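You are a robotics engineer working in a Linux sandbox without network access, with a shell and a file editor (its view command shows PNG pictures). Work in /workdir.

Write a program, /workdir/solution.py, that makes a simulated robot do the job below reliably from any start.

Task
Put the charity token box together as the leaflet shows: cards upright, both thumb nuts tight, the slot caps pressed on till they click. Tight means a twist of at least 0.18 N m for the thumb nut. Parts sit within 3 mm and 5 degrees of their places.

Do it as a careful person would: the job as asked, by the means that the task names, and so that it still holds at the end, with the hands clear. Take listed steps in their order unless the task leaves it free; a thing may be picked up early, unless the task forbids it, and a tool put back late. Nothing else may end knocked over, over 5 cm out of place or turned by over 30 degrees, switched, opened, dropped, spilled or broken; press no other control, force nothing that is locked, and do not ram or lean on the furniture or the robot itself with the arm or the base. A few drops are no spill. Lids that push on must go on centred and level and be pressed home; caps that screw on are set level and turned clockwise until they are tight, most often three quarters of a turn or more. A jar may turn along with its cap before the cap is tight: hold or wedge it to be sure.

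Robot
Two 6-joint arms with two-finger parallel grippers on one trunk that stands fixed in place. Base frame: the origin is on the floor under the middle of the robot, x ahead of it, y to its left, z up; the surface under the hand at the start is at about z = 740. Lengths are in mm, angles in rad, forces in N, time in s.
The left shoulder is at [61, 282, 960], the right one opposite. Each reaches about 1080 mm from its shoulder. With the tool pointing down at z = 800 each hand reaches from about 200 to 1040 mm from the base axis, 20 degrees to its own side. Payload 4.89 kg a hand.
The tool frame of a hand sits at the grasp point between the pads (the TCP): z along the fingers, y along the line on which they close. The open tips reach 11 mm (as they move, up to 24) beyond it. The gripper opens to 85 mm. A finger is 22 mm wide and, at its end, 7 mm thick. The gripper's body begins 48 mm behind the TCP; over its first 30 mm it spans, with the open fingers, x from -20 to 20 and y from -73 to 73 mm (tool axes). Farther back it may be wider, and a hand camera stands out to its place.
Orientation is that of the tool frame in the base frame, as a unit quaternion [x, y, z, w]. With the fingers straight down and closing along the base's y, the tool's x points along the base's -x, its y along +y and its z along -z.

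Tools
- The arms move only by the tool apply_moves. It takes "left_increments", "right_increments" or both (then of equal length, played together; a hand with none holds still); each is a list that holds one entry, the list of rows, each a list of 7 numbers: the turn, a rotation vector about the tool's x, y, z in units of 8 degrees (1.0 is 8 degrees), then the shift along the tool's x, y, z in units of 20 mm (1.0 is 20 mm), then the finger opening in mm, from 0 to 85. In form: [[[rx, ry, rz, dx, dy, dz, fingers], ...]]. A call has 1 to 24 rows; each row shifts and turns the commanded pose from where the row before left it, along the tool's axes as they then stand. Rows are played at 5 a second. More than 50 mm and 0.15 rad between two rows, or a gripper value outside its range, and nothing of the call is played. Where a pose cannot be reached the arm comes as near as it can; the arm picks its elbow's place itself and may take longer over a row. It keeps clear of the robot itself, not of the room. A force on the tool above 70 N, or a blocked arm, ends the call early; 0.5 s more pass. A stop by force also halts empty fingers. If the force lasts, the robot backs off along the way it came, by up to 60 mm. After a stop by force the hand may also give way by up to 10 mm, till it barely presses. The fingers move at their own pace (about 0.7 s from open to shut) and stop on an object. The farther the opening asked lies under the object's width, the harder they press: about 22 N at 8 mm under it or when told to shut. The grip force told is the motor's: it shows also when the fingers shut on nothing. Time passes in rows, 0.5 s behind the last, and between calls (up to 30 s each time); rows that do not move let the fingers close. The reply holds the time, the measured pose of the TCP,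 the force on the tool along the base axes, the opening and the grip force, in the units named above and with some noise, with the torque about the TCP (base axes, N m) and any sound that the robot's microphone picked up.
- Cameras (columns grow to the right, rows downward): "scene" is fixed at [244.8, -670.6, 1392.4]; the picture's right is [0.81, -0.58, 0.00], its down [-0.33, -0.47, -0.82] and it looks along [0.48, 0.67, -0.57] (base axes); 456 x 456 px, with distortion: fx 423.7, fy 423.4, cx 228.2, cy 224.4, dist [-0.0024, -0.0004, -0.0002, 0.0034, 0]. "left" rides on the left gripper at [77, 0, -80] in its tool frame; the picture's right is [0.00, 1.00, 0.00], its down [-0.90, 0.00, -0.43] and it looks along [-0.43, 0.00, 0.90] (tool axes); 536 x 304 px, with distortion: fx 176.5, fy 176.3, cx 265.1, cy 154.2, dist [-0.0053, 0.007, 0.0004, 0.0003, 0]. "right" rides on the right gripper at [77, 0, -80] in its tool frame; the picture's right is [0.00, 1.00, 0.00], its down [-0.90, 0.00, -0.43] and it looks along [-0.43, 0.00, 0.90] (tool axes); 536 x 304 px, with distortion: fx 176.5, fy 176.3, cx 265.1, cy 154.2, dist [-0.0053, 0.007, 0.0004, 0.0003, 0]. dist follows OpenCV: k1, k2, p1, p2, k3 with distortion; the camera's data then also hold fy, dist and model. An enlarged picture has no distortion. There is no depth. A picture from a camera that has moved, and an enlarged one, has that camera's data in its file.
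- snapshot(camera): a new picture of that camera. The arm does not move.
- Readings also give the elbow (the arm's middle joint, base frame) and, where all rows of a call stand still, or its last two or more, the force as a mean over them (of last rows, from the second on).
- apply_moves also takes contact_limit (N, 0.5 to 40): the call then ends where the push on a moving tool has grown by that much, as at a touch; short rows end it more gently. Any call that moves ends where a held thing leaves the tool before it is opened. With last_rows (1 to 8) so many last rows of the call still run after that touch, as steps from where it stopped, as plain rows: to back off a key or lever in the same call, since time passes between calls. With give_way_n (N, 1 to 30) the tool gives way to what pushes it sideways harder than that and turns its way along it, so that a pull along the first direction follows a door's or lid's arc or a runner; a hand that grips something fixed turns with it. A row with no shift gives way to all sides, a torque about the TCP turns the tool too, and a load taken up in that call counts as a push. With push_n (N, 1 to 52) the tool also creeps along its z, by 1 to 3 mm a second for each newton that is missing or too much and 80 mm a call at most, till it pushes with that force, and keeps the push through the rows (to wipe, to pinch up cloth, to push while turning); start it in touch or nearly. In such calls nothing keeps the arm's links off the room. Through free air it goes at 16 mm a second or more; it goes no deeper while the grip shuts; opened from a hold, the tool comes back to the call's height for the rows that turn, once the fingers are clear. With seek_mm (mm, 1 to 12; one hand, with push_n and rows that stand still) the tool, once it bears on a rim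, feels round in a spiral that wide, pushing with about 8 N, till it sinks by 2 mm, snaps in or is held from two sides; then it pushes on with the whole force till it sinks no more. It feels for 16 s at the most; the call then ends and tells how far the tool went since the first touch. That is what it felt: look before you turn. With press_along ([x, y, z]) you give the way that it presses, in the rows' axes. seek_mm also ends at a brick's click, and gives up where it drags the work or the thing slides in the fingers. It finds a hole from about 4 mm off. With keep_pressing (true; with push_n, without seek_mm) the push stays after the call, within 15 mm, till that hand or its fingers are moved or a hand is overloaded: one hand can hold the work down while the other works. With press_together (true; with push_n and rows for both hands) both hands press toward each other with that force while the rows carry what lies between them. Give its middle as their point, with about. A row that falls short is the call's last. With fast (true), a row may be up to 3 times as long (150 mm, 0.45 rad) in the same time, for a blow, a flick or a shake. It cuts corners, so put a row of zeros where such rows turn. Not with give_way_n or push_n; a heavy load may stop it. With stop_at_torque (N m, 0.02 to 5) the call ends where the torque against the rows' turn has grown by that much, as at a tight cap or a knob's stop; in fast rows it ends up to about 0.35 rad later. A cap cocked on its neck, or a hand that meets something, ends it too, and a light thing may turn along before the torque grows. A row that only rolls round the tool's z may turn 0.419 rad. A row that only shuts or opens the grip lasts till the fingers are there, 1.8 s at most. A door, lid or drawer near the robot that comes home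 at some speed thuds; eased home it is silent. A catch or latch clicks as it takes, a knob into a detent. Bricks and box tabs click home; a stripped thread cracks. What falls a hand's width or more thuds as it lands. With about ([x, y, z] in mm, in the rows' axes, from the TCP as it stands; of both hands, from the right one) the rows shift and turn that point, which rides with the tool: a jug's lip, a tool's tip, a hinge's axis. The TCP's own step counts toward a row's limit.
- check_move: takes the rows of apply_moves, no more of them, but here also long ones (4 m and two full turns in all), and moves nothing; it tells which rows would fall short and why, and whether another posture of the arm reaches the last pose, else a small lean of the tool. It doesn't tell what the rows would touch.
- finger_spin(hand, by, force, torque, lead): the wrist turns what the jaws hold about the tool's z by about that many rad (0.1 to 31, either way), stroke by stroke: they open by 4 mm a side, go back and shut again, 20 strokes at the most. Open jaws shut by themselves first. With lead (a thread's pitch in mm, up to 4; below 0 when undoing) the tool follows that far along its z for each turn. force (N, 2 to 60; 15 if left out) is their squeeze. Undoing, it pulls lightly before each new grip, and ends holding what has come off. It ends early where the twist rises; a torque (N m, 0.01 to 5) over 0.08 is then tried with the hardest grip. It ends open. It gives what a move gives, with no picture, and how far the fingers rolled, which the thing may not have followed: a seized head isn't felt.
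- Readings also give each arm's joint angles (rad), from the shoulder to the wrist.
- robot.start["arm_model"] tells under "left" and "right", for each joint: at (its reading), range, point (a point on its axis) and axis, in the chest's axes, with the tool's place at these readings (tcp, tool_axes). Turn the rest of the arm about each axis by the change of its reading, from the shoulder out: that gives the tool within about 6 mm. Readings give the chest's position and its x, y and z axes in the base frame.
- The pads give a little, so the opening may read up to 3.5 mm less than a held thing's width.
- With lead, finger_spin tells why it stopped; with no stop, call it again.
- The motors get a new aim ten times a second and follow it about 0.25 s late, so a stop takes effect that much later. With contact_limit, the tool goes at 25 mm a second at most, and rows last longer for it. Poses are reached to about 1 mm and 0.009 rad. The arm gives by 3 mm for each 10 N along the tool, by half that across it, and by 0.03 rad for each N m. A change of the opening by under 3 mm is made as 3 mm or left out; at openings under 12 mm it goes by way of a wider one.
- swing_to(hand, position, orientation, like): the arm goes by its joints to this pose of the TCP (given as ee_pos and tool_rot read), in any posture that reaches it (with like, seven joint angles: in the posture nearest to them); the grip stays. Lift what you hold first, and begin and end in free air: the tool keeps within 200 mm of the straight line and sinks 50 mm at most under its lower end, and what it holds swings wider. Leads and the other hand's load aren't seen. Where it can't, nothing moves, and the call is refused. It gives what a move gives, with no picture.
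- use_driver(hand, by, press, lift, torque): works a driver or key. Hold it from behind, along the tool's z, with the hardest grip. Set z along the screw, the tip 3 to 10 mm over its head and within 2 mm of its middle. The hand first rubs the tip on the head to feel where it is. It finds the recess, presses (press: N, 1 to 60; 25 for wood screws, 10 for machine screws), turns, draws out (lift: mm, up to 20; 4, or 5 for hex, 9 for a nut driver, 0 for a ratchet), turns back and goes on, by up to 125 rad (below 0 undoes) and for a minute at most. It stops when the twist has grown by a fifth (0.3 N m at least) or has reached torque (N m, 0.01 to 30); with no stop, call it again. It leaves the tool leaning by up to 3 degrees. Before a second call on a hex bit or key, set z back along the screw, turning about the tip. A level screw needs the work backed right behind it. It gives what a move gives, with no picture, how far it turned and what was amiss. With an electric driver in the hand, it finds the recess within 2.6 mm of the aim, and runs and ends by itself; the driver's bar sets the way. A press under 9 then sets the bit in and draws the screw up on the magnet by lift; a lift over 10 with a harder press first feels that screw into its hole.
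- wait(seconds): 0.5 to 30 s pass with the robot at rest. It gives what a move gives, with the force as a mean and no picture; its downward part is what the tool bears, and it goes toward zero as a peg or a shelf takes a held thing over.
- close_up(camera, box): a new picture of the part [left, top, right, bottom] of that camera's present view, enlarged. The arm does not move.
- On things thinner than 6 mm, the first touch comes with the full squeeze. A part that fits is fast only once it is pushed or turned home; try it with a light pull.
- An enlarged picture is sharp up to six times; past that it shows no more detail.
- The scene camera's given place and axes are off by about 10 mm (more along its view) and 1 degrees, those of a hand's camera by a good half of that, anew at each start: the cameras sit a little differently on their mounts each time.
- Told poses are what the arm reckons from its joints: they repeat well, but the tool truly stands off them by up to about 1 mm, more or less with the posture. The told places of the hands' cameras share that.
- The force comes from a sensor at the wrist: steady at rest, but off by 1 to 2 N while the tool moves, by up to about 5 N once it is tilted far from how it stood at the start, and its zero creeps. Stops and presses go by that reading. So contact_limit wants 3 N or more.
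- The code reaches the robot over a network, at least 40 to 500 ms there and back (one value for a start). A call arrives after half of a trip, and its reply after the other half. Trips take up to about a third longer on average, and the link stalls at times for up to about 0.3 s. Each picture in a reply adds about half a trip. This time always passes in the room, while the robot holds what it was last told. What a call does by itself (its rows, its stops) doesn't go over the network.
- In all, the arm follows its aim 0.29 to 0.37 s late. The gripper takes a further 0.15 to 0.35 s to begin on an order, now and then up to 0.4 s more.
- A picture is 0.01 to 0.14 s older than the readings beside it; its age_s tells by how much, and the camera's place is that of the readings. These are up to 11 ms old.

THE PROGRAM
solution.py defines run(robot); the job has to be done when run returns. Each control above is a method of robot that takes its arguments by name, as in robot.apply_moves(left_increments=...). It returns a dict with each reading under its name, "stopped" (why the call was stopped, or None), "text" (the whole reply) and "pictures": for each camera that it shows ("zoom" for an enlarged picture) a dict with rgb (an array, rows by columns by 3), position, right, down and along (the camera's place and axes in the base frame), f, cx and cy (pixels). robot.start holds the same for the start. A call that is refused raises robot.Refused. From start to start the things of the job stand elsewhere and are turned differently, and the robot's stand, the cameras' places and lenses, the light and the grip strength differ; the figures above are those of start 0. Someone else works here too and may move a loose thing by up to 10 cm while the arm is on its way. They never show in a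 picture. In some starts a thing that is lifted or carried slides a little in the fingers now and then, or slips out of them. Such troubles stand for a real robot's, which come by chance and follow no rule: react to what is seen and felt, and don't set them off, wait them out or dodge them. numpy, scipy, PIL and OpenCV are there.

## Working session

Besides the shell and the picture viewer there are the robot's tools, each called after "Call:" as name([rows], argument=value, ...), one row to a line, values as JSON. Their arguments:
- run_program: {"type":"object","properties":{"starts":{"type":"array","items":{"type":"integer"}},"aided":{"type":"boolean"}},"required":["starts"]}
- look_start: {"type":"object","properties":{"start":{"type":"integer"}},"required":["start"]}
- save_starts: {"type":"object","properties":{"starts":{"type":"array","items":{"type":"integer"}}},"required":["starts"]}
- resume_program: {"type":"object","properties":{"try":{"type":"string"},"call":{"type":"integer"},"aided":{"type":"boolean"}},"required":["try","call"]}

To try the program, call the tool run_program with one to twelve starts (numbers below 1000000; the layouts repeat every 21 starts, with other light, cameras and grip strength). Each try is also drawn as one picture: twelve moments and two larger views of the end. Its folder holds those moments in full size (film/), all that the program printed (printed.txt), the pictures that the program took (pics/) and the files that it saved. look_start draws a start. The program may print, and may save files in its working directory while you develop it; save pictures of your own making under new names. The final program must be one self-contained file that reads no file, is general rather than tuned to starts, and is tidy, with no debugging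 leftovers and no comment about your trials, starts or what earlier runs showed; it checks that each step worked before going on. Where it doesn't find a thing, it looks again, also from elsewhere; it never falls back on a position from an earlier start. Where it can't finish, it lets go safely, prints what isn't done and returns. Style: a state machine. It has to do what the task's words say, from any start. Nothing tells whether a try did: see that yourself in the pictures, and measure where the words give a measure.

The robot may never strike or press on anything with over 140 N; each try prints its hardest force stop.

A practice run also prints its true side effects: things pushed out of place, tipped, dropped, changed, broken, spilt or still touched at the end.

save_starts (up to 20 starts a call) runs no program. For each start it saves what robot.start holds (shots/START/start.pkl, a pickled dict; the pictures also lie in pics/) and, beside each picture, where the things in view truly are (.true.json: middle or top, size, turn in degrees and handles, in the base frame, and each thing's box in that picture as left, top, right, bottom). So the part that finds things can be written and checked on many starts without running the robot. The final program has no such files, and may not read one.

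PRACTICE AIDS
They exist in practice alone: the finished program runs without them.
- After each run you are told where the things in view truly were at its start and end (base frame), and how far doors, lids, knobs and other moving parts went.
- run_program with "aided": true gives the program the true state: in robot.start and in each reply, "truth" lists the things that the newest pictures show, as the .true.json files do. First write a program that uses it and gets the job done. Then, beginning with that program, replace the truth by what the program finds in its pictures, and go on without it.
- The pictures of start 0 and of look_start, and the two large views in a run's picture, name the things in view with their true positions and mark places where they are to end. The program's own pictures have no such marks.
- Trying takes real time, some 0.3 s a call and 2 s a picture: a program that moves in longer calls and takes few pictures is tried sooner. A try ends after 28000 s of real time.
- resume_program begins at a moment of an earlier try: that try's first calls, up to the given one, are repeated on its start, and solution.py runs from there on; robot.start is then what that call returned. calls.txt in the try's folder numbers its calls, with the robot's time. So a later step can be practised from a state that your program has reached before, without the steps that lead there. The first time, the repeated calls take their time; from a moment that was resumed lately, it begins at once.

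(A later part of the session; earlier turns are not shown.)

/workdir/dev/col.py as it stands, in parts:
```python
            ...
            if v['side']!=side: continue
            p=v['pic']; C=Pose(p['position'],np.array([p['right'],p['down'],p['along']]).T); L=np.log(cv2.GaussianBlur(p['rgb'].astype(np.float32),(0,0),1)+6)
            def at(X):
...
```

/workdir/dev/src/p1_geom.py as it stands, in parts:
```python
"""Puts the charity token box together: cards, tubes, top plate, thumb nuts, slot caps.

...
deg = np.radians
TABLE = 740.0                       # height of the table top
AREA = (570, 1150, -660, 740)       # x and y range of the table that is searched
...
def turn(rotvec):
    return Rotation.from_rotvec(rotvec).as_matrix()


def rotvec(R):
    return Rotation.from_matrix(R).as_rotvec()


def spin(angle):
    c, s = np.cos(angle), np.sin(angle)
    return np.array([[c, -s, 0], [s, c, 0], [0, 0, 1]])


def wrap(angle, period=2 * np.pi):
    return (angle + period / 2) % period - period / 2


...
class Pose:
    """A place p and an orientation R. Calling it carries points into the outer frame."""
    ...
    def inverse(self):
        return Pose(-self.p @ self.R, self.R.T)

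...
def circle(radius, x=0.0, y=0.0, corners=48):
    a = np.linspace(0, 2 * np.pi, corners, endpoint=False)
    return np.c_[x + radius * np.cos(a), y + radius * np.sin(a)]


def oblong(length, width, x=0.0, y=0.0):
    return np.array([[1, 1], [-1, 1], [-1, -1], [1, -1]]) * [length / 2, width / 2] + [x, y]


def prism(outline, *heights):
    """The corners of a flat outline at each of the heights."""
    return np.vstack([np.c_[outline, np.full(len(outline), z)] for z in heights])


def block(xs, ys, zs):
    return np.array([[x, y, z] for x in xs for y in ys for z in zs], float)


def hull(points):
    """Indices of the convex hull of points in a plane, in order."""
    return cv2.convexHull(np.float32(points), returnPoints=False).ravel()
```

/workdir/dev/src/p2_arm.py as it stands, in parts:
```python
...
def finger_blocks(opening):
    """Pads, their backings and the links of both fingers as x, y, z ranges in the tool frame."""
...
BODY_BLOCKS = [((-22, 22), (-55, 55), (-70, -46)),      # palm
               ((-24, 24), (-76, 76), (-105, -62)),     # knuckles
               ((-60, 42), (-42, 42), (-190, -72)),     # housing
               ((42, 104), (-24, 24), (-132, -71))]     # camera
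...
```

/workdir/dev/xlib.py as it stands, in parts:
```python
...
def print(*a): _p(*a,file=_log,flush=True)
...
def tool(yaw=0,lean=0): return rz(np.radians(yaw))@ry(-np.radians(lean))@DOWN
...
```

```bash
cd /workdir/dev/src; cat > p3_shapes.py <<'E'

# ------------------------------------------------------------------------------------- parts

# A colour is told by the logarithms of red over green, blue over green and brightness, each less
# the bare table's. Its tint weighs log R, G, B so that it falls by about 1 at the part's edge.
COLOURS = {
    "table": (lambda r, b, v: (abs(r) < 0.06) & (abs(b) < 0.07) & (v > -0.5), None),
    "green": (lambda r, b, v: (r < -0.24) & (b < 0.2) & (v < -0.35), (-2.5, 2.5, 0)),
    "red": (lambda r, b, v: r > 0.4, (1.2, -1.2, 0)),
    "yellow": (lambda r, b, v: b < -0.35, (0.3, 0.9, -1.2)),
    "blue": (lambda r, b, v: (r < -0.22) & (b > 0.33), (-0.5, -0.7, 1.2)),
    "black": (lambda r, b, v: (abs(r) < 0.18) & (abs(b - 0.15) < 0.2) & (v < -0.5), (-1.2, 0, 0)),
    "white": (lambda r, b, v: (b - r > 0.09) & (r > -0.11) & (v > 0), (0, 0, 3.0)),
    "clear": (lambda r, b, v: (abs(r + 0.16) < 0.09) & (b > 0.04) & (abs(v + 0.23) < 0.32),
              (-2.0, -4.0, 6.0)),
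}
OPENING = (-0.6, -0.6, -0.6)    # tint of a slot or hole, which is darker than what is round it


@dataclass
class Contour:
    """A closed edge in a part's frame: the silhouette of the points, or the loop through them."""
    points: np.ndarray
    loop: bool = False
    sign: int = 1           # -1 where the part's colour is outside the loop
    tint: tuple = None      # the part's own if left out


@dataclass
class Shape:
    """A kind of part. Its frame has the origin in the middle of its underside."""
    outline: np.ndarray
    height: float
    contours: list
    symmetry: float = np.pi     # the turn about z after which it looks the same; 0: any
    width: float = 0.0          # between the jaws
    pinch: float = 0.0          # height on it down to which the fingers go
    entry: float = 0.0          # height over its seat at which it can first touch
    rest: float = 0.0           # height over the table at which it waits

    @property
    def corners(self):
        return prism(self.outline, 0, self.height)


ROW = {"blue": -68.0, "yellow": 0.0, "red": 68.0}   # places along the base, as on the leaflet
STUDS = (-135.0, 135.0)
FLOOR, SHOULDER, STUD_TIP = 17.8, 116.0, 139.0      # heights on the base
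TUBE_LINE, CARD_LINE = 18.0, -44.0                  # places across the base

PLATE_OUTLINE = np.array([[149, 14], [106, 30.5], [-106, 30.5], [-149, 14],
                          [-149, -14], [-106, -30.5], [106, -30.5], [149, -14]])

BASE = Shape(oblong(300, 120), FLOOR, [Contour(prism(oblong(300, 120), 3, 16.4))],
             symmetry=2 * np.pi)
CARD = Shape(oblong(50, 4), 50, [Contour(prism(oblong(50, 4), 0, 50))],
             width=4, pinch=24, entry=9, rest=5)
TUBE = Shape(circle(25), 102.6, [Contour(prism(circle(25), 0, 102.6))],
             symmetry=0, width=50, pinch=70, entry=10)
PLATE = Shape(PLATE_OUTLINE, 12,
              [Contour(prism(PLATE_OUTLINE, 12), loop=True)]
              + [Contour(prism(circle(26.1, x), 12), loop=True, sign=-1) for x in ROW.values()]
              + [Contour(prism(circle(3.6, x), 12), loop=True, sign=-1) for x in STUDS],
              width=61, pinch=2.5, entry=STUD_TIP - SHOULDER)
NUT = Shape(circle(13.9), 17,
            [Contour(np.r_[prism(circle(13.6), 6, 16), prism(circle(13.2), 17)]),
             Contour(prism(circle(3.25), 17), loop=True, tint=OPENING)],
            symmetry=0, width=27.5, pinch=4.5, entry=11)
CAP = Shape(circle(28.5), 19,
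            [Contour(np.r_[prism(circle(28.5), 8, 18), prism(circle(27.7), 19)]),
             Contour(prism(oblong(31.5, 3.6), 19), loop=True, tint=OPENING)],
            width=57, pinch=8, entry=5.5)

E
cat > p4_vision.py <<'E'

# ------------------------------------------------------------------------------------ vision

CELL = 2.0      # side of a cell in maps of the table, whose rows run along y and columns along x
MAP_SIZE = (int((AREA[1] - AREA[0]) / CELL), int((AREA[3] - AREA[2]) / CELL))
MAP_ORIGIN = np.array([AREA[0], AREA[2]])


def fill(image, corners, value):
    corners = np.clip(corners[hull(corners)], -1e4, 1e4)
    cv2.fillConvexPoly(image, np.int32(np.round(corners * 16)), value, shift=4)


def disc(radius):
    return cv2.getStructuringElement(cv2.MORPH_ELLIPSE, (2 * int(radius) + 1,) * 2)


def sample(image, pixels):
    pixels = np.float32(pixels)
    return cv2.remap(image, pixels[..., 0], pixels[..., 1], cv2.INTER_LINEAR,
                     borderMode=cv2.BORDER_REPLICATE)


class View:
    """An enlarged picture of a hand camera."""

    def __init__(self, arm, picture):
        self.arm, self.tool, self.opening = arm, arm.pose, arm.read("opening")
        self.rgb = np.float32(picture["rgb"])
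        axes = np.transpose([picture["right"], picture["down"], picture["along"]])
        self.told = Pose(picture["position"], turn(rotvec(axes)))
        self.f = picture["f"]
        self.centre = np.array([picture["cx"], picture["cy"]]) - 0.5
        self.free = self.unhidden()
        self.tones = None

    @property
    def camera(self):
        return self.told @ self.arm.mount

    def project(self, points):
        rays = self.camera.inverse()(points)
        return rays[..., :2] / np.maximum(rays[..., 2:], 1) * self.f + self.centre

    def scale(self, points):
        """Pixels to a millimetre at the points."""
        return self.f / np.maximum(self.camera.inverse()(points)[..., 2], 20)

    def unhidden(self):
        """1 where the picture is not taken up by the hand itself."""
        free = np.ones(self.rgb.shape[:2], np.float32)
        for ranges in finger_blocks(self.opening) + BODY_BLOCKS[:2]:
            fill(free, self.project(self.tool(block(*ranges))), 0)
        free[[0, -1]] = free[:, [0, -1]] = 0
        return cv2.erode(free, disc(3 + self.f / 100))

    def from_above(self, image, height):
        """The image as a map of the level at that height."""
        axes = self.camera.R.T
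        origin = axes @ (np.r_[MAP_ORIGIN, height] - self.camera.p)
        lens = np.array([[self.f, 0, self.centre[0]], [0, self.f, self.centre[1]], [0, 0, 1]])
        return cv2.warpPerspective(image, lens @ np.c_[axes[:, :2] * CELL, origin], MAP_SIZE,
                                   flags=cv2.INTER_LINEAR | cv2.WARP_INVERSE_MAP)

    def mask(self, colour):
        """1 where the picture has the colour."""
        if self.tones is None:
            r, g, b = np.log(cv2.GaussianBlur(self.rgb, (0, 0), 1) + 6).transpose(2, 0, 1)
            tones = np.dstack([r - g, b - g, (r + g + b) / 3])
            spots = self.project(block(range(660, 1080, 8), range(-500, 560, 8), [TABLE]))[None]
            table = sample(tones, spots)[sample(self.free, spots) > 0.9]
            if len(table):
                warm = table[:, 0] - table[:, 1]
                tones -= np.median(table[abs(warm - np.percentile(warm, 70)) < 0.06], axis=0)
            self.tones = tones.transpose(2, 0, 1)
        return np.float32(COLOURS[colour][0](*self.tones))

    def trace(self, contour, pose):
        """Points along the contour that are in sight, and its outward normals in the picture."""
        corners = contour.points
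        if not contour.loop:
            corners = corners[hull(self.project(pose(corners)))]
        corners = np.r_[corners, corners[:1]]
        pixels = self.project(pose(corners))
        sides = np.diff(pixels, axis=0)
        lengths = np.linalg.norm(sides, axis=1) + 1e-9
        run = np.r_[0, np.cumsum(lengths)]
        count = int(np.clip(run[-1] / 5, 8, 300))
        at = (np.arange(count) + 0.5) * run[-1] / count
        side = np.searchsorted(run, at) - 1
        share = ((at - run[side]) / lengths[side])[:, None]
        points = corners[side] * (1 - share) + corners[side + 1] * share
        winding = np.sign(cv2.contourArea(np.float32(pixels), oriented=True))
        normals = sides[side, ::-1] * [1, -1] / lengths[side, None] * winding * contour.sign
        seen = sample(self.free, self.project(pose(points))[None])[0] > 0.9
        return points[seen], normals[seen]

    def edges(self, pixels, normals, tint, reach):
        """Where the tint falls off along each normal within reach, and whether it does."""
        offsets = np.arange(-np.ceil(reach) - 4, np.ceil(reach) + 4.1, 0.5)
        lines = pixels[:, None] + offsets[:, None] * normals[:, None]
        aside = (normals[:, ::-1] * [1.3, -1.3])[:, None]
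        profile = np.mean([sample(self.rgb, lines + k * aside) for k in (-1, 0, 1)], axis=0)
        fall = -8 * ndimage.gaussian_filter1d(np.log(profile + 6) @ tint, 2.5, axis=1, order=1)
        each = np.arange(len(pixels))
        near = np.where(abs(offsets) <= reach, 1 - 0.5 * (offsets / reach) ** 2, 0)
        rough = np.argmax(np.sqrt(np.maximum(fall, 0)) * near, axis=1)
        slope = ndimage.gaussian_filter1d(profile, 2, axis=1, order=1)
        change = np.einsum("nsc,nc->ns", slope, slope[each, rough])
        window = abs(np.arange(len(offsets)) - rough[:, None]) <= 4
        peak = np.clip(np.argmax(np.where(window, change, -np.inf), axis=1), 1, len(offsets) - 2)
        before, top, after = (change[each, peak + k] for k in (-1, 0, 1))
        bend = np.minimum(before - 2 * top + after, -1e-9)
        shift = offsets[peak] + np.clip(0.25 * (before - after) / bend, -0.5, 0.5)
        found = (fall[each, rough] > 0.22) & (top >= before) & (top >= after)
        return pixels + shift[:, None] * normals, found


ON_TABLE = (30, 30, 0.05, 1e-4, 1e-4, 0.3)      # how far shifts and turns may be off in a fit


def fit(views, shape, colour, guess, reach, slack=ON_TABLE, frame=None, calibrate=None):
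    """Moves the guess till the shape's contours lie on the pictures' edges.

    The edges are sought up to `reach` mm away. `slack` holds the spread of the guess along and
    about the axes of `frame`. With an arm as `calibrate`, its camera's mount is fitted as well.
    Returns the pose and the share of the contours in sight that found an edge.
    """
    frame = frame or Pose(guess.p)
    slack = np.r_[slack, [15, 15, 15, 0.02, 0.02, 0.02] if calibrate else []]
    local, mount = frame.inverse() @ guess, calibrate.mount if calibrate else None

    def posed(x):
        change = x * slack
        if calibrate:
            calibrate.mount = mount @ Pose(change[6:9], turn(change[9:]))
        return frame @ Pose(change[:3], turn(change[3:6])) @ local

    def misses(x):
        pose = posed(x)
        return np.concatenate([np.sum((view.project(pose(points)) - edges) * normals, axis=1)
                               for view, points, edges, normals in matches])

    x = np.zeros(len(slack))
    for distance in (reach, reach, reach / 2, reach / 4, 0, 0):
        pose, matches, found, scales = posed(x), [], [], []
        for view in views:
            for contour in shape.contours:
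                points, normals = view.trace(contour, pose)
                if len(points):
                    scale = view.scale(pose(points))
                    edges, good = view.edges(view.project(pose(points)), normals,
                                             contour.tint or COLOURS[colour][1],
                                             np.clip(distance * scale.mean(), 3, 50))
                    matches.append((view, points, edges, normals))
                    found.append(good)
                    scales.append(scale)
        if not matches:
            return guess, 0.0
        found, scales = np.concatenate(found), np.concatenate(scales)
        spread = np.hypot(0.5, 0.2 * scales)
        for width in (distance / 2, distance / 4, distance / 8):
            miss = misses(x)
            slopes = np.transpose([misses(x + 1e-3 * e) - miss for e in np.eye(len(x))]) / 1e-3
            weight = found / (1 + (miss / np.hypot(spread, width * scales)) ** 2) ** 2
            weighted = slopes.T * weight / (2 * spread) ** 2
            x -= np.linalg.solve(weighted @ slopes + np.eye(len(x)), weighted @ miss + x)
    return posed(x), np.mean(found & (abs(misses(x)) < 2.5 * spread))


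def footprint(views, colour, heights):
    """A map of where the views show the colour at all the heights, and one of what they see."""
    hits = seen = 0
    for view in views:
        mask = view.mask(colour)
        visible = np.min([view.from_above(view.free, z) for z in heights], axis=0) > 0.9
        hits += visible * np.min([view.from_above(mask, z) for z in heights], axis=0)
        seen += visible
    return np.float32(hits / np.maximum(seen, 1)), np.float32(seen > 0)


def likely_places(views, shape, colour, count):
    """The best-fitting places for the shape's footprint, as (score, pose), best first."""
    low = max(shape.rest + 0.2 * shape.height, 20 * (shape is CARD))
    hits, seen = footprint(views, colour, TABLE + np.array([low, shape.rest + 0.9 * shape.height]))
    radius = np.linalg.norm(shape.outline, axis=1).max()
    half = int(radius / CELL) + 8
    round_outline = len(shape.outline) > 8
    yaws = [0.0] if round_outline else np.linspace(0, np.pi, 24 + half // 2, endpoint=False)
    best, best_yaw = np.full(hits.shape, -1.0), np.zeros(hits.shape)
    for yaw in yaws:
        inside = np.zeros((2 * half + 1,) * 2, np.uint8)
        fill(inside, shape.outline @ spin(yaw)[:2, :2].T / CELL + half, 1)
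        around = cv2.dilate(inside, disc(6)) - cv2.dilate(inside, disc(2))
        means = []
        for stencil in (np.float32(inside), np.float32(around)):
            total, sight = (cv2.filter2D(image, -1, stencil / stencil.sum(),
                                         borderType=cv2.BORDER_CONSTANT) for image in (hits, seen))
            means.append(total / np.maximum(sight, 0.7))
        score = means[0] - means[1]
        best_yaw[score > best] = yaw
        best = np.maximum(best, score)
    places = []
    for _ in range(count):
        row, column = np.unravel_index(np.argmax(best), best.shape)
        middle = MAP_ORIGIN + CELL * np.array([column, row])
        pose = Pose([*middle, TABLE + shape.rest], spin(best_yaw[row, column]))
        places.append((best[row, column], pose))
        cv2.circle(best, (int(column), int(row)), int(1.5 * radius / CELL), -1, -1)
    return places

E
cd /workdir; cat > dev/lib.py <<'E'
import sys,glob,pickle,time
src=''.join(open(f).read() for f in sorted(glob.glob('/workdir/dev/src/p*.py')))
open('/tmp/sol.py','w').write(src); sys.path.insert(0,'/tmp')
from sol import *
import sol
from PIL import Image
np.set_printoptions(precision=2,suppress=True,linewidth=170)
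class FA:
    def __init__(s,side): s.side=side; s.mount=Pose()
    def read(s,n): return s.op
def mkview(arm,v):
    arm.pose=Pose(v['pos'],Rotation.from_quat(v['rot']).as_matrix()); arm.op=v['opening']; w=View(arm,v['pic']); w.tag=v.get('tag'); return w
def load(f):
    D=pickle.load(open(f,'rb')); arms={s:FA(s) for s in('left','right')}
    return D,arms,[mkview(arms[v['side']],v) for v in D['views']]
def draw(view,items,k=1):
    im=cv2.resize(np.uint8(view.rgb),None,fx=k,fy=k,interpolation=cv2.INTER_CUBIC)
    im[cv2.resize(view.free,None,fx=k,fy=k)<.5]//=2
    for shape,colour,pose in items:
        for c in shape.contours:
            pts,n=view.trace(c,pose)
            if not len(pts): continue
            px=view.project(pose(pts)); e,g=view.edges(px,n,c.tint or COLOURS[colour][1],3)
            sp=np.hypot(.5,.2*view.scale(pose(pts)))
            for p,q,gg,s in zip(px,e,g,sp):
                cv2.circle(im,tuple(np.int32(np.round(((p+.5)*k-.5)*16))),12,(0,255,0) if gg and np.linalg.norm(p-q)<2.5*s else (255,0,255),-1,cv2.LINE_AA,4)
    return im
def sheet(ims,out,cols=3):
    h=max(i.shape[0] for i in ims); w=max(i.shape[1] for i in ims); M=np.zeros((h*((len(ims)+cols-1)//cols),w*cols,3),np.uint8)
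    for i,im in enumerate(ims): M[i//cols*h:i//cols*h+im.shape[0],i%cols*w:i%cols*w+im.shape[1]]=im
    Image.fromarray(M).save(out)
E
cat > dev/t1.py <<'E'
from lib import *
CAL=(30,30,.3,1e-4,1e-4,.3)
for f in sorted(glob.glob('runs/01[34]*/data.pkl')):
    D,arms,V=load(f); t0=time.time()
    S=[v for v in V if v.tag=='survey']; T=[t for t in D['truth'] if 'base' in t['name']][0]
    (sc,B),(sc2,_)=likely_places(S,BASE,'green',2); out=f"{f[5:16]} sc {sc:.2f} {sc2:.2f} {B.p[:2]-T['centre'][:2]} {np.degrees(wrap(B.yaw-deg(T['yaw']),np.pi)):.1f} t {time.time()-t0:.1f}"
    print(out)
    for side,a in arms.items():
        for sub in([0,1,2,3,4,5],[0,2,4],[1,3,5]):
            a.mount=Pose(); C=[v for v in V if v.tag=='cal' and v.arm is a]; C=[C[i] for i in sub]; t0=time.time()
            P,s=fit(C,BASE,'green',B,20,CAL,calibrate=a); P,s=fit(C,BASE,'green',Pose([*P.p[:2],TABLE],P.R),3,CAL,calibrate=a)
            print('  ',side[0],len(sub),round(s,2),P.p-[*T['centre'][:2],740],round(np.degrees(wrap(P.yaw-deg(T['yaw']),np.pi)),2),a.mount.p,rotvec(a.mount.R)*1000,round(time.time()-t0,1))
E
python3 dev/t1.py
```

```text
013_start17 sc 0.88 0.05 [-2.  2.] -0.3 t 3.4
   l 6 0.92 [ 0.72 -0.22  0.01] 0.32 [-2.19  3.4   5.64] [ 7.13 -3.43 10.39] 0.2
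   l 3 0.96 [ 0.72 -0.22 -0.  ] 0.48 [-2.31  2.98  5.51] [ 5.48 -2.12  7.81] 0.1
   l 3 0.9 [ 0.72 -0.24 -0.06] 0.33 [-2.34  3.89  6.12] [ 9.08 -3.32 10.35] 0.1
   r 6 0.94 [ 0.66 -0.49 -0.19] 0.27 [-4.1   5.42  1.27] [-2.31 -7.26  1.29] 0.2
   r 3 0.95 [ 0.48 -0.56  0.  ] 1.44 [-5.82  4.9   1.  ] [ -4.37   2.99 -16.44] 0.1
   r 3 0.93 [ 0.37 -0.36 -0.06] -0.95 [-2.98  7.81  1.76] [  4.8  -16.82  20.34] 0.1
013_start7/ sc 0.88 0.06 [ 2. -2.] 0.7 t 3.2
   l 6 0.92 [ 0.54  0.51 -0.06] -0.39 [-2.95  1.14 -2.38] [14.12 -2.07 -1.17] 0.2
   l 3 0.95 [ 0.68  0.55 -0.  ] -0.53 [-1.66  0.7  -2.68] [12.65 -6.23 -0.25] 0.1
   l 3 0.89 [ 0.4   0.55 -0.02] -0.67 [-1.79  1.62 -1.97] [15.84 -6.03  1.94] 0.1
   r 6 0.94 [0.68 1.1  0.  ] -0.05 [ 3.86  1.29 -2.38] [ 3.74 12.58  4.25] 0.2
   r 3 0.96 [0.66 1.04 0.  ] 0.84 [ 3.55  1.12 -2.53] [  3.21  17.5  -10.62] 0.1
   r 3 0.91 [ 0.67  1.01 -0.  ] -0.48 [ 4.77  1.26 -2.05] [ 4.24  8.49 10.66] 0.1
014_start25 sc 0.85 0.05 [ 2. -1.] -1.0 t 2.7
   l 6 0.94 [ 0.17  0.09 -0.03] -0.66 [ 1.36  8.2  -0.22] [  7.52 -11.91   7.57] 0.2
   l 3 0.95 [ 0.38  0.16 -0.  ] -1.43 [ 2.99  7.35 -0.44] [  4.94 -19.69  19.21] 0.1
   l 3 0.75 [ 0.84 -0.94  0.06] 1.44 [ 0.3  -2.27 -3.26] [-20.98   2.2  -29.9 ] 0.1
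   r 6 0.93 [ 0.47 -0.17  0.02] -0.64 [ 1.32 -5.12 -2.27] [ 4.28 10.63 10.47] 0.2
   r 3 0.96 [ 0.36 -0.21  0.  ] 0.13 [ 0.09 -5.25 -2.39] [ 4.19 17.11 -1.82] 0.1
   r 3 0.91 [ 0.46 -0.25  0.  ] -0.65 [ 1.42 -5.23 -2.2 ] [ 4.01 10.45 10.78] 0.1
014_start26 sc 0.90 0.05 [-3.  0.] 0.3 t 2.7
   l 6 0.95 [ 0.25 -0.07  0.11] 0.05 [1.03 4.9  1.87] [ -0.37  -0.87 -12.31] 0.2
   l 3 0.97 [0.29 0.02 0.  ] -0.51 [1.38 4.94 1.82] [-0.38 -4.21 -3.41] 0.1
   l 3 0.92 [ 0.28 -0.21 -0.01] 0.23 [0.97 4.24 1.91] [ -1.84  -0.26 -14.75] 0.1
   r 6 0.93 [-0.09  0.   -0.12] 0.01 [6.06 1.32 0.91] [-0.22 -4.91 -6.14] 0.2
   r 3 0.8 [0.38 0.33 0.01] -1.12 [ 8.61 -4.39 -1.12] [-17.09 -17.78  11.37] 0.1
   r 3 0.9 [-0.51  0.2  -0.  ] -0.83 [8.   3.44 1.53] [  5.76 -13.51   5.08] 0.1
014_start29 sc 0.89 0.05 [-4.  9.] 0.4 t 2.7
   l 6 0.92 [-0.73  0.2  -0.04] 0.32 [-5.97  0.64  4.42] [ 5.11 -5.66 -1.13] 0.2
   l 3 0.95 [-0.57  0.23 -0.  ] -1.17 [-4.29  0.42  4.21] [  4.88 -16.88  22.38] 0.1
   l 3 0.89 [-0.79  0.25 -0.01] 0.35 [-5.54  0.92  4.67] [ 6.06 -6.77 -2.04] 0.1
   r 6 0.92 [-0.84  0.17 -0.02] 0.12 [-2.89  2.43 12.94] [-5.1   0.14 -2.66] 0.3
   r 3 0.93 [-0.86 -0.03 -0.01] 0.48 [-3.86  2.64 12.96] [-4.55  4.44 -7.63] 0.1
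   r 3 0.92 [-1.01  0.3  -0.02] -0.18 [-1.16  3.02 13.13] [-3.15 -6.02  0.51] 0.1
014_start33 sc 0.90 0.05 [-5.  5.] 1.7 t 2.7
   l 6 0.94 [-1.05  0.91 -0.37] 0.46 [-0.77  4.65  1.59] [ 6.22  3.65 -3.63] 0.2
   l 3 0.95 [-0.79  0.9   0.  ] -0.67 [1.5  4.3  1.26] [ 5.3  -7.66 13.27] 0.1
   l 3 0.91 [-1.44  1.09 -0.06] 0.01 [2.95 6.1  1.7 ] [ 9.67 -8.08 -1.33] 0.1
   r 6 0.96 [ 0.22  0.14 -0.09] 0.22 [-6.78  3.78 -2.25] [-8.63 -2.85 -2.5 ] 0.2
   r 3 0.98 [0.42 0.18 0.  ] 0.35 [-5.25  4.21 -2.23] [-7.9  -6.09 -6.52] 0.1
   r 3 0.95 [-0.07  0.08 -0.04] -0.48 [-4.07  5.15 -2.12] [ -4.41 -13.23   6.61] 0.1
014_start34 sc 0.90 0.05 [ 7. -5.] -1.0 t 2.6
   l 6 0.92 [ 0.93  0.74 -0.12] -0.64 [ 8.22  2.66 -7.69] [15.42 -8.68 -2.42] 0.2
   l 3 0.96 [1.   0.69 0.  ] -1.47 [ 8.56  2.99 -7.68] [ 16.11 -13.05  11.66] 0.1
   l 3 0.89 [ 0.89  0.72 -0.04] -0.73 [ 8.87  2.52 -7.82] [ 14.88 -10.93  -1.95] 0.1
   r 6 0.95 [0.61 0.72 0.14] 0.09 [ 0.64 -5.47 -4.56] [-0.31 18.11 -7.45] 0.2
   r 3 0.97 [0.7  0.74 0.  ] -0.34 [ 1.18 -5.1  -4.35] [ 0.82 14.93 -0.51] 0.1
   r 3 0.94 [0.66 0.76 0.07] 0.06 [ 0.78 -6.37 -4.58] [-2.69 17.63 -7.28] 0.1
014_start40 sc 0.76 0.05 [ 2. -1.] 0.7 t 2.6
   l 6 0.93 [-0.54  0.02 -0.24] 0.05 [ 2.65  5.4  19.52] [ 5.28 14.14 -0.61] 0.2
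   l 3 0.97 [-0.49  0.02  0.  ] 0.48 [ 2.9   5.31 19.27] [ 4.88 15.84 -7.93] 0.1
   l 3 0.44 [2.97 3.94 0.02] -1.54 [  5.17 -17.09   8.47] [-52.2   11.56  22.48] 0.1
   r 6 0.95 [-0.22 -0.14  0.05] 0.4 [ 0.84 -3.51 -0.09] [15.42  3.42  4.43] 0.2
   r 3 0.97 [-0.4  -0.31 -0.  ] 1.47 [-1.33 -3.84 -0.29] [ 14.44  13.81 -11.64] 0.1
   r 3 0.93 [-0.26 -0.15  0.01] -0.29 [ 2.2  -3.69  0.13] [15.18 -2.97 14.88] 0.1
```

```bash
cd /workdir; cat > dev/t1.py <<'E'
from lib import *
CAL=(30,30,.3,1e-4,1e-4,.3)
KINDS=[('tube',TUBE,'clear',3),('plate',PLATE,'white',1),('nut',NUT,'black',2)]+[(c+' cause card',CARD,c,1) for c in ROW]+[(c+' slot cap',CAP,c,1) for c in ROW]
for f in sorted(glob.glob('runs/01[34]*/data.pkl')):
    D,arms,V=load(f); t0=time.time()
    S=[v for v in V if v.tag=='survey']; T=[t for t in D['truth'] if 'base' in t['name']][0]
    (sc,B),(sc2,_)=likely_places(S,BASE,'green',2); out=f[5:16]
    for side,a in arms.items():
        C=[v for v in V if v.arm is a]
        P,s=fit(C,BASE,'green',B,20,CAL,calibrate=a); P,s=fit(C,BASE,'green',Pose([*P.p[:2],TABLE],P.R),8,CAL,calibrate=a)
        out+=f" | {s:.2f} {P.p-[*T['centre'][:2],740]} {np.degrees(wrap(P.yaw-deg(T['yaw']),np.pi)):.2f}"
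    print(out)
    for n,sh,c,k in KINDS:
        out=f'   {n[:12]:12}'; TT=[t for t in D['truth'] if n in t['name']]
        for sc,P in likely_places(S,sh,c,k+2):
            if sc<.15: continue
            Q,s=fit(S,sh,c,P,6); t=min(TT,key=lambda t:np.linalg.norm(Q.p[:2]-t['centre'][:2])); e=Q.p[:2]-t['centre'][:2]
            out+=f" [{sc:.2f} {s:.2f} "+(f"{e[0]:.1f},{e[1]:.1f}"+(f" {np.degrees(wrap(Q.yaw-deg(t['yaw']),np.pi)):.1f}" if sh in(CARD,PLATE) else '') if np.linalg.norm(e)<15 else f"FALSE {Q.p[0]:.0f},{Q.p[1]:.0f}")+']'
        print(out,end='' if 'card' in n or 'cap' in n else '\n')
        if n.startswith('red'): print()
    pickle.dump({s:(a.mount.p,a.mount.R) for s,a in arms.items()},open(f.replace('data','mount'),'wb'))
E
python3 dev/t1.py
```

```text
013_start17 | 0.92 [ 0.69 -0.24  0.05] 0.51 | 0.93 [ 0.66 -0.51 -0.17] 0.37Traceback (most recent call last):
  File "/workdir/dev/t1.py", line 18, in <module>
    out+=f" [{sc:.2f} {s:.2f} "+(f"{e[0]:.1f},{e[1]:.1f}"+(f" {np.degrees(wrap(Q.yaw-deg(t['yaw']),np.pi)):.1f}" if sh in(CARD,PLATE) else '') if np.linalg.norm(e)<15 else f"FALSE {Q.p[0]:.0f},{Q.p[1]:.0f}")+']'
                                                                                                                    ^^^^^^^^^^^^^^^^^
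  File "<string>", line 18, in __eq__
ValueError: operands could not be broadcast together with shapes (4,2) (48,2) 
```

```bash
cd /workdir; sed -i 's/^@dataclass$/@dataclass(eq=False)/' dev/src/p3_shapes.py; python3 dev/t1.py
```

```text
013_start17 | 0.92 [ 0.69 -0.24  0.05] 0.51 | 0.93 [ 0.66 -0.51 -0.17] 0.37
   tube         [0.87 1.00 0.5,-1.0] [0.74 0.89 0.7,-1.0] [0.69 0.00 FALSE 588,-620] [0.63 1.00 0.9,-0.5] [0.51 0.11 FALSE 586,-185]
   plate        [0.46 0.98 0.5,-1.4 0.1] [0.41 0.18 FALSE 1127,-167] [0.16 0.13 FALSE 625,205]
   nut          [0.87 1.00 0.1,-0.1] [0.83 0.98 -0.5,-0.7] [0.69 0.19 FALSE 994,-656] [0.67 0.32 FALSE 939,-651]
   blue cause c [0.48 0.73 -1.1,-0.1 -0.2] [0.47 0.19 FALSE 685,-135] [0.23 0.20 FALSE 685,-95]   yellow cause [0.77 0.65 -0.3,-0.1 -0.6] [0.43 0.16 FALSE 864,-244] [0.20 0.14 FALSE 748,-321]   red cause ca [0.69 0.83 -0.3,-0.5 -0.1] [0.41 0.18 FALSE 975,-188] [0.25 0.15 FALSE 975,-146]
   blue slot ca [0.86 0.93 0.1,-0.9]   yellow slot  [0.91 0.92 0.2,-0.9] [0.25 0.15 FALSE 790,-335]   red slot cap [0.88 0.63 0.2,-0.6] [0.17 0.14 FALSE 787,-238]
013_start7/ | 0.91 [ 0.54  0.53 -0.05] -0.32 | 0.92 [0.7  1.17 0.05] -0.40
   tube         [0.87 0.86 0.4,0.9] [0.71 0.90 -0.3,0.7] [0.70 0.88 0.5,1.0] [0.61 0.02 FALSE 887,726] [0.60 0.00 FALSE 746,732]
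   plate        [0.47 0.99 0.1,0.4 -0.5] [0.39 0.10 FALSE 1136,-88] [0.16 0.14 FALSE 624,160]
   nut          [0.81 1.00 0.8,0.7] [0.79 0.96 0.6,0.9] [0.58 0.22 FALSE 1120,725] [0.48 0.28 FALSE 1040,582]
   blue cause c [0.48 0.13 FALSE 682,-514] [0.34 0.82 0.4,1.7 0.1] [0.24 0.19 FALSE 710,-485]   yellow cause [0.75 0.67 0.1,0.4 0.4] [0.50 0.27 FALSE 889,-532] [0.34 0.32 FALSE 903,-504]   red cause ca [0.57 0.74 0.7,1.4 0.1] [0.33 0.21 FALSE 986,-42] [0.19 0.10 FALSE 1005,-62]
   blue slot ca [0.83 0.79 1.2,1.8]   yellow slot  [0.92 0.91 0.3,0.9] [0.21 0.20 FALSE 813,-343]   red slot cap [0.88 0.69 -0.1,0.8]
014_start25 | 0.92 [0.2  0.02 0.09] -0.28 | 0.92 [ 0.45 -0.2   0.07] -0.32
   tube         [0.74 0.91 0.2,0.1] [0.67 0.94 0.5,-0.5] [0.63 0.91 -0.0,-0.4] [0.62 0.07 FALSE 579,-583] [0.53 0.06 FALSE 579,-434]
   plate        [0.45 0.98 -0.7,0.1 0.1] [0.40 0.28 FALSE 1094,-73]
   nut          [0.88 0.94 0.2,0.4] [0.81 0.93 0.1,0.4] [0.52 0.16 FALSE 648,696] [0.52 0.21 FALSE 576,228]
   blue cause c [0.52 0.66 -0.4,0.3 -0.1] [0.39 0.17 FALSE 813,-313] [0.20 0.21 FALSE 871,-315]   yellow cause [0.60 0.59 -0.4,0.5 -0.3] [0.55 0.10 FALSE 651,-379] [0.43 0.31 FALSE 654,-339]   red cause ca [0.62 0.69 -0.2,-0.4 1.0] [0.47 0.15 FALSE 818,-447] [0.34 0.25 FALSE 810,-407]
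   blue slot ca [0.85 0.71 0.3,-0.1]   yellow slot  [0.93 0.69 0.2,1.1] [0.23 0.20 FALSE 919,-375]   red slot cap [0.90 0.93 -0.4,0.6] [0.17 0.24 FALSE 927,-278]
014_start26 | 0.92 [ 0.22 -0.08  0.11] -0.02 | 0.93 [-0.1   0.   -0.11] -0.09
   tube         [0.88 1.00 -0.3,0.5] [0.87 0.95 -0.5,0.4] [0.83 0.95 -0.4,0.7] [0.52 0.16 FALSE 582,482] [0.50 0.10 FALSE 581,531]
   plate        [0.53 0.99 -0.6,0.3 0.5]
   nut          [0.81 0.98 -0.4,0.5] [0.81 1.00 -0.2,0.8] [0.52 0.30 FALSE 717,-654] [0.47 0.28 FALSE 1138,-645]
   blue cause c [0.67 0.80 -0.6,0.1 -0.1] [0.46 0.15 FALSE 772,-237] [0.15 0.28 FALSE 889,-70]   yellow cause [0.71 0.60 -1.3,0.2 -0.0] [0.41 0.28 FALSE 1019,-183] [0.27 0.28 FALSE 1025,-147]   red cause ca [0.63 0.76 -0.6,-0.1 -0.5] [0.43 0.26 FALSE 956,93] [0.17 0.19 FALSE 818,-31]
   blue slot ca [0.87 0.96 -0.6,0.7]   yellow slot  [0.93 0.77 -2.1,0.5] [0.18 0.20 FALSE 864,-109]   red slot cap [0.88 0.66 -0.8,1.0]
014_start29 | 0.92 [-0.73  0.19 -0.05] 0.22 | 0.92 [-0.84  0.14  0.01] 0.21
   tube         [0.74 0.99 0.3,0.9] [0.74 0.94 0.1,-0.0] [0.57 0.04 FALSE 688,-563] [0.47 0.89 -0.2,0.6] [0.46 0.19 FALSE 657,707]
   plate        [0.48 0.98 -0.2,0.5 0.3] [0.33 0.25 FALSE 1107,83] [0.16 0.14 FALSE 1086,320]
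   nut          [0.83 1.00 -0.3,0.4] [0.81 0.98 -0.5,0.7] [0.54 0.18 FALSE 981,-657] [0.54 0.14 FALSE 1011,-628]
   blue cause c [0.46 0.27 FALSE 726,-263] [0.40 0.77 -0.7,1.0 -0.1] [0.21 0.22 FALSE 851,-212]   yellow cause [0.90 0.63 -0.1,1.4 -0.0] [0.41 0.14 FALSE 889,-342] [0.22 0.24 FALSE 935,-227]   red cause ca [0.72 0.74 -1.0,0.6 0.0] [0.45 0.19 FALSE 690,-144] [0.22 0.21 FALSE 690,-106]
   blue slot ca [0.85 0.75 -0.6,1.3]   yellow slot  [0.92 0.70 -1.3,1.2] [0.24 0.21 FALSE 913,-241]   red slot cap [0.90 0.93 -0.1,0.5]
014_start33 | 0.92 [-1.01  0.9  -0.3 ] 0.51 | 0.95 [ 0.22  0.14 -0.04] 0.44
   tube         [0.84 0.91 0.1,-0.8] [0.75 0.87 0.1,0.2] [0.67 0.92 -1.5,0.6] [0.50 0.08 FALSE 584,171] [0.47 0.21 FALSE 589,218]
   plate        [0.49 0.99 -1.5,0.6 0.1] [0.45 0.26 FALSE 1091,-142] [0.16 0.16 FALSE 596,501]
   nut          [0.86 0.95 -0.2,0.7] [0.85 0.88 -0.5,0.6] [0.59 0.26 FALSE 1078,728] [0.48 0.22 FALSE 699,702]
   blue cause c [0.49 0.25 FALSE 932,-420] [0.45 0.80 -0.3,0.6 -0.5] [0.18 0.19 FALSE 713,-268]   yellow cause [0.82 0.64 -0.2,0.2 -0.8] [0.45 0.23 FALSE 616,-180] [0.19 0.13 FALSE 731,-307]   red cause ca [0.79 0.89 -0.3,-0.3 -0.2] [0.45 0.19 FALSE 610,-299] [0.22 0.23 FALSE 713,-222]
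   blue slot ca [0.85 0.60 -0.8,0.3]   yellow slot  [0.94 0.66 0.3,0.3] [0.25 0.19 FALSE 772,-304]   red slot cap [0.91 0.94 -0.5,0.4] [0.23 0.21 FALSE 744,-210]
014_start34 | 0.92 [ 0.92  0.7  -0.04] -0.24 | 0.95 [0.62 0.75 0.14] -0.22
   tube         [0.77 0.92 0.2,0.4] [0.58 0.96 -0.3,0.1] [0.46 0.13 FALSE 615,-589] [0.46 0.02 FALSE 678,-568] [0.36 0.03 FALSE 576,-464]
   plate        [0.49 0.26 FALSE 1058,-101] [0.48 0.97 0.6,0.0 -0.0] [0.17 0.09 FALSE 617,322]
   nut          [0.88 0.94 0.2,0.8] [0.81 0.93 0.4,0.5] [0.53 0.25 FALSE 684,-652] [0.50 0.20 FALSE 1003,-576]
   blue cause c [0.53 0.74 -0.3,0.3 0.4] [0.45 0.25 FALSE 659,-41] [0.27 0.23 FALSE 658,-82]   yellow cause [0.78 0.70 -0.1,0.5 -0.6] [0.44 0.31 FALSE 771,-334] [0.23 0.23 FALSE 861,-216]   red cause ca [0.71 0.70 -0.0,0.2 0.5] [0.40 0.09 FALSE 856,-293] [0.21 0.20 FALSE 848,-130]
   blue slot ca [0.87 0.65 0.2,0.3]   yellow slot  [0.91 0.98 -0.7,0.4] [0.19 0.23 FALSE 902,-217]   red slot cap [0.89 0.71 0.1,0.4]
014_start40 | 0.91 [-0.55 -0.04 -0.17] 0.48 | 0.93 [-0.22 -0.15  0.11] 0.34
   tube         [0.87 0.95 -0.2,-0.0] [0.82 0.11 FALSE 590,-594] [0.66 0.93 -0.5,-0.3] [0.61 0.05 FALSE 732,741] [0.57 0.06 FALSE 577,-185]
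   plate        [0.54 0.18 FALSE 1128,-134] [0.44 0.98 -0.1,-1.0 0.3]
   nut          [0.87 0.94 0.1,0.1] [0.85 1.00 0.2,-0.0] [0.69 0.35 FALSE 1059,698] [0.58 0.23 FALSE 772,734]
   blue cause c [0.58 0.68 0.2,-0.2 -0.6] [0.45 0.07 FALSE 792,-318] [0.23 0.18 FALSE 909,-186]   yellow cause [0.87 0.79 0.8,-1.0 -0.3] [0.41 0.10 FALSE 842,-211] [0.21 0.16 FALSE 968,-242]   red cause ca [0.69 0.71 0.8,-1.0 -0.4] [0.44 0.18 FALSE 673,-180] [0.17 0.22 FALSE 906,-146]
   blue slot ca [0.88 0.68 0.2,0.0] [0.21 0.32 FALSE 948,-186]   yellow slot  [0.92 0.72 -0.5,-0.4] [0.29 0.29 FALSE 942,-232]   red slot cap [0.91 0.74 -0.1,-0.0] [0.20 0.18 FALSE 950,-145]
```

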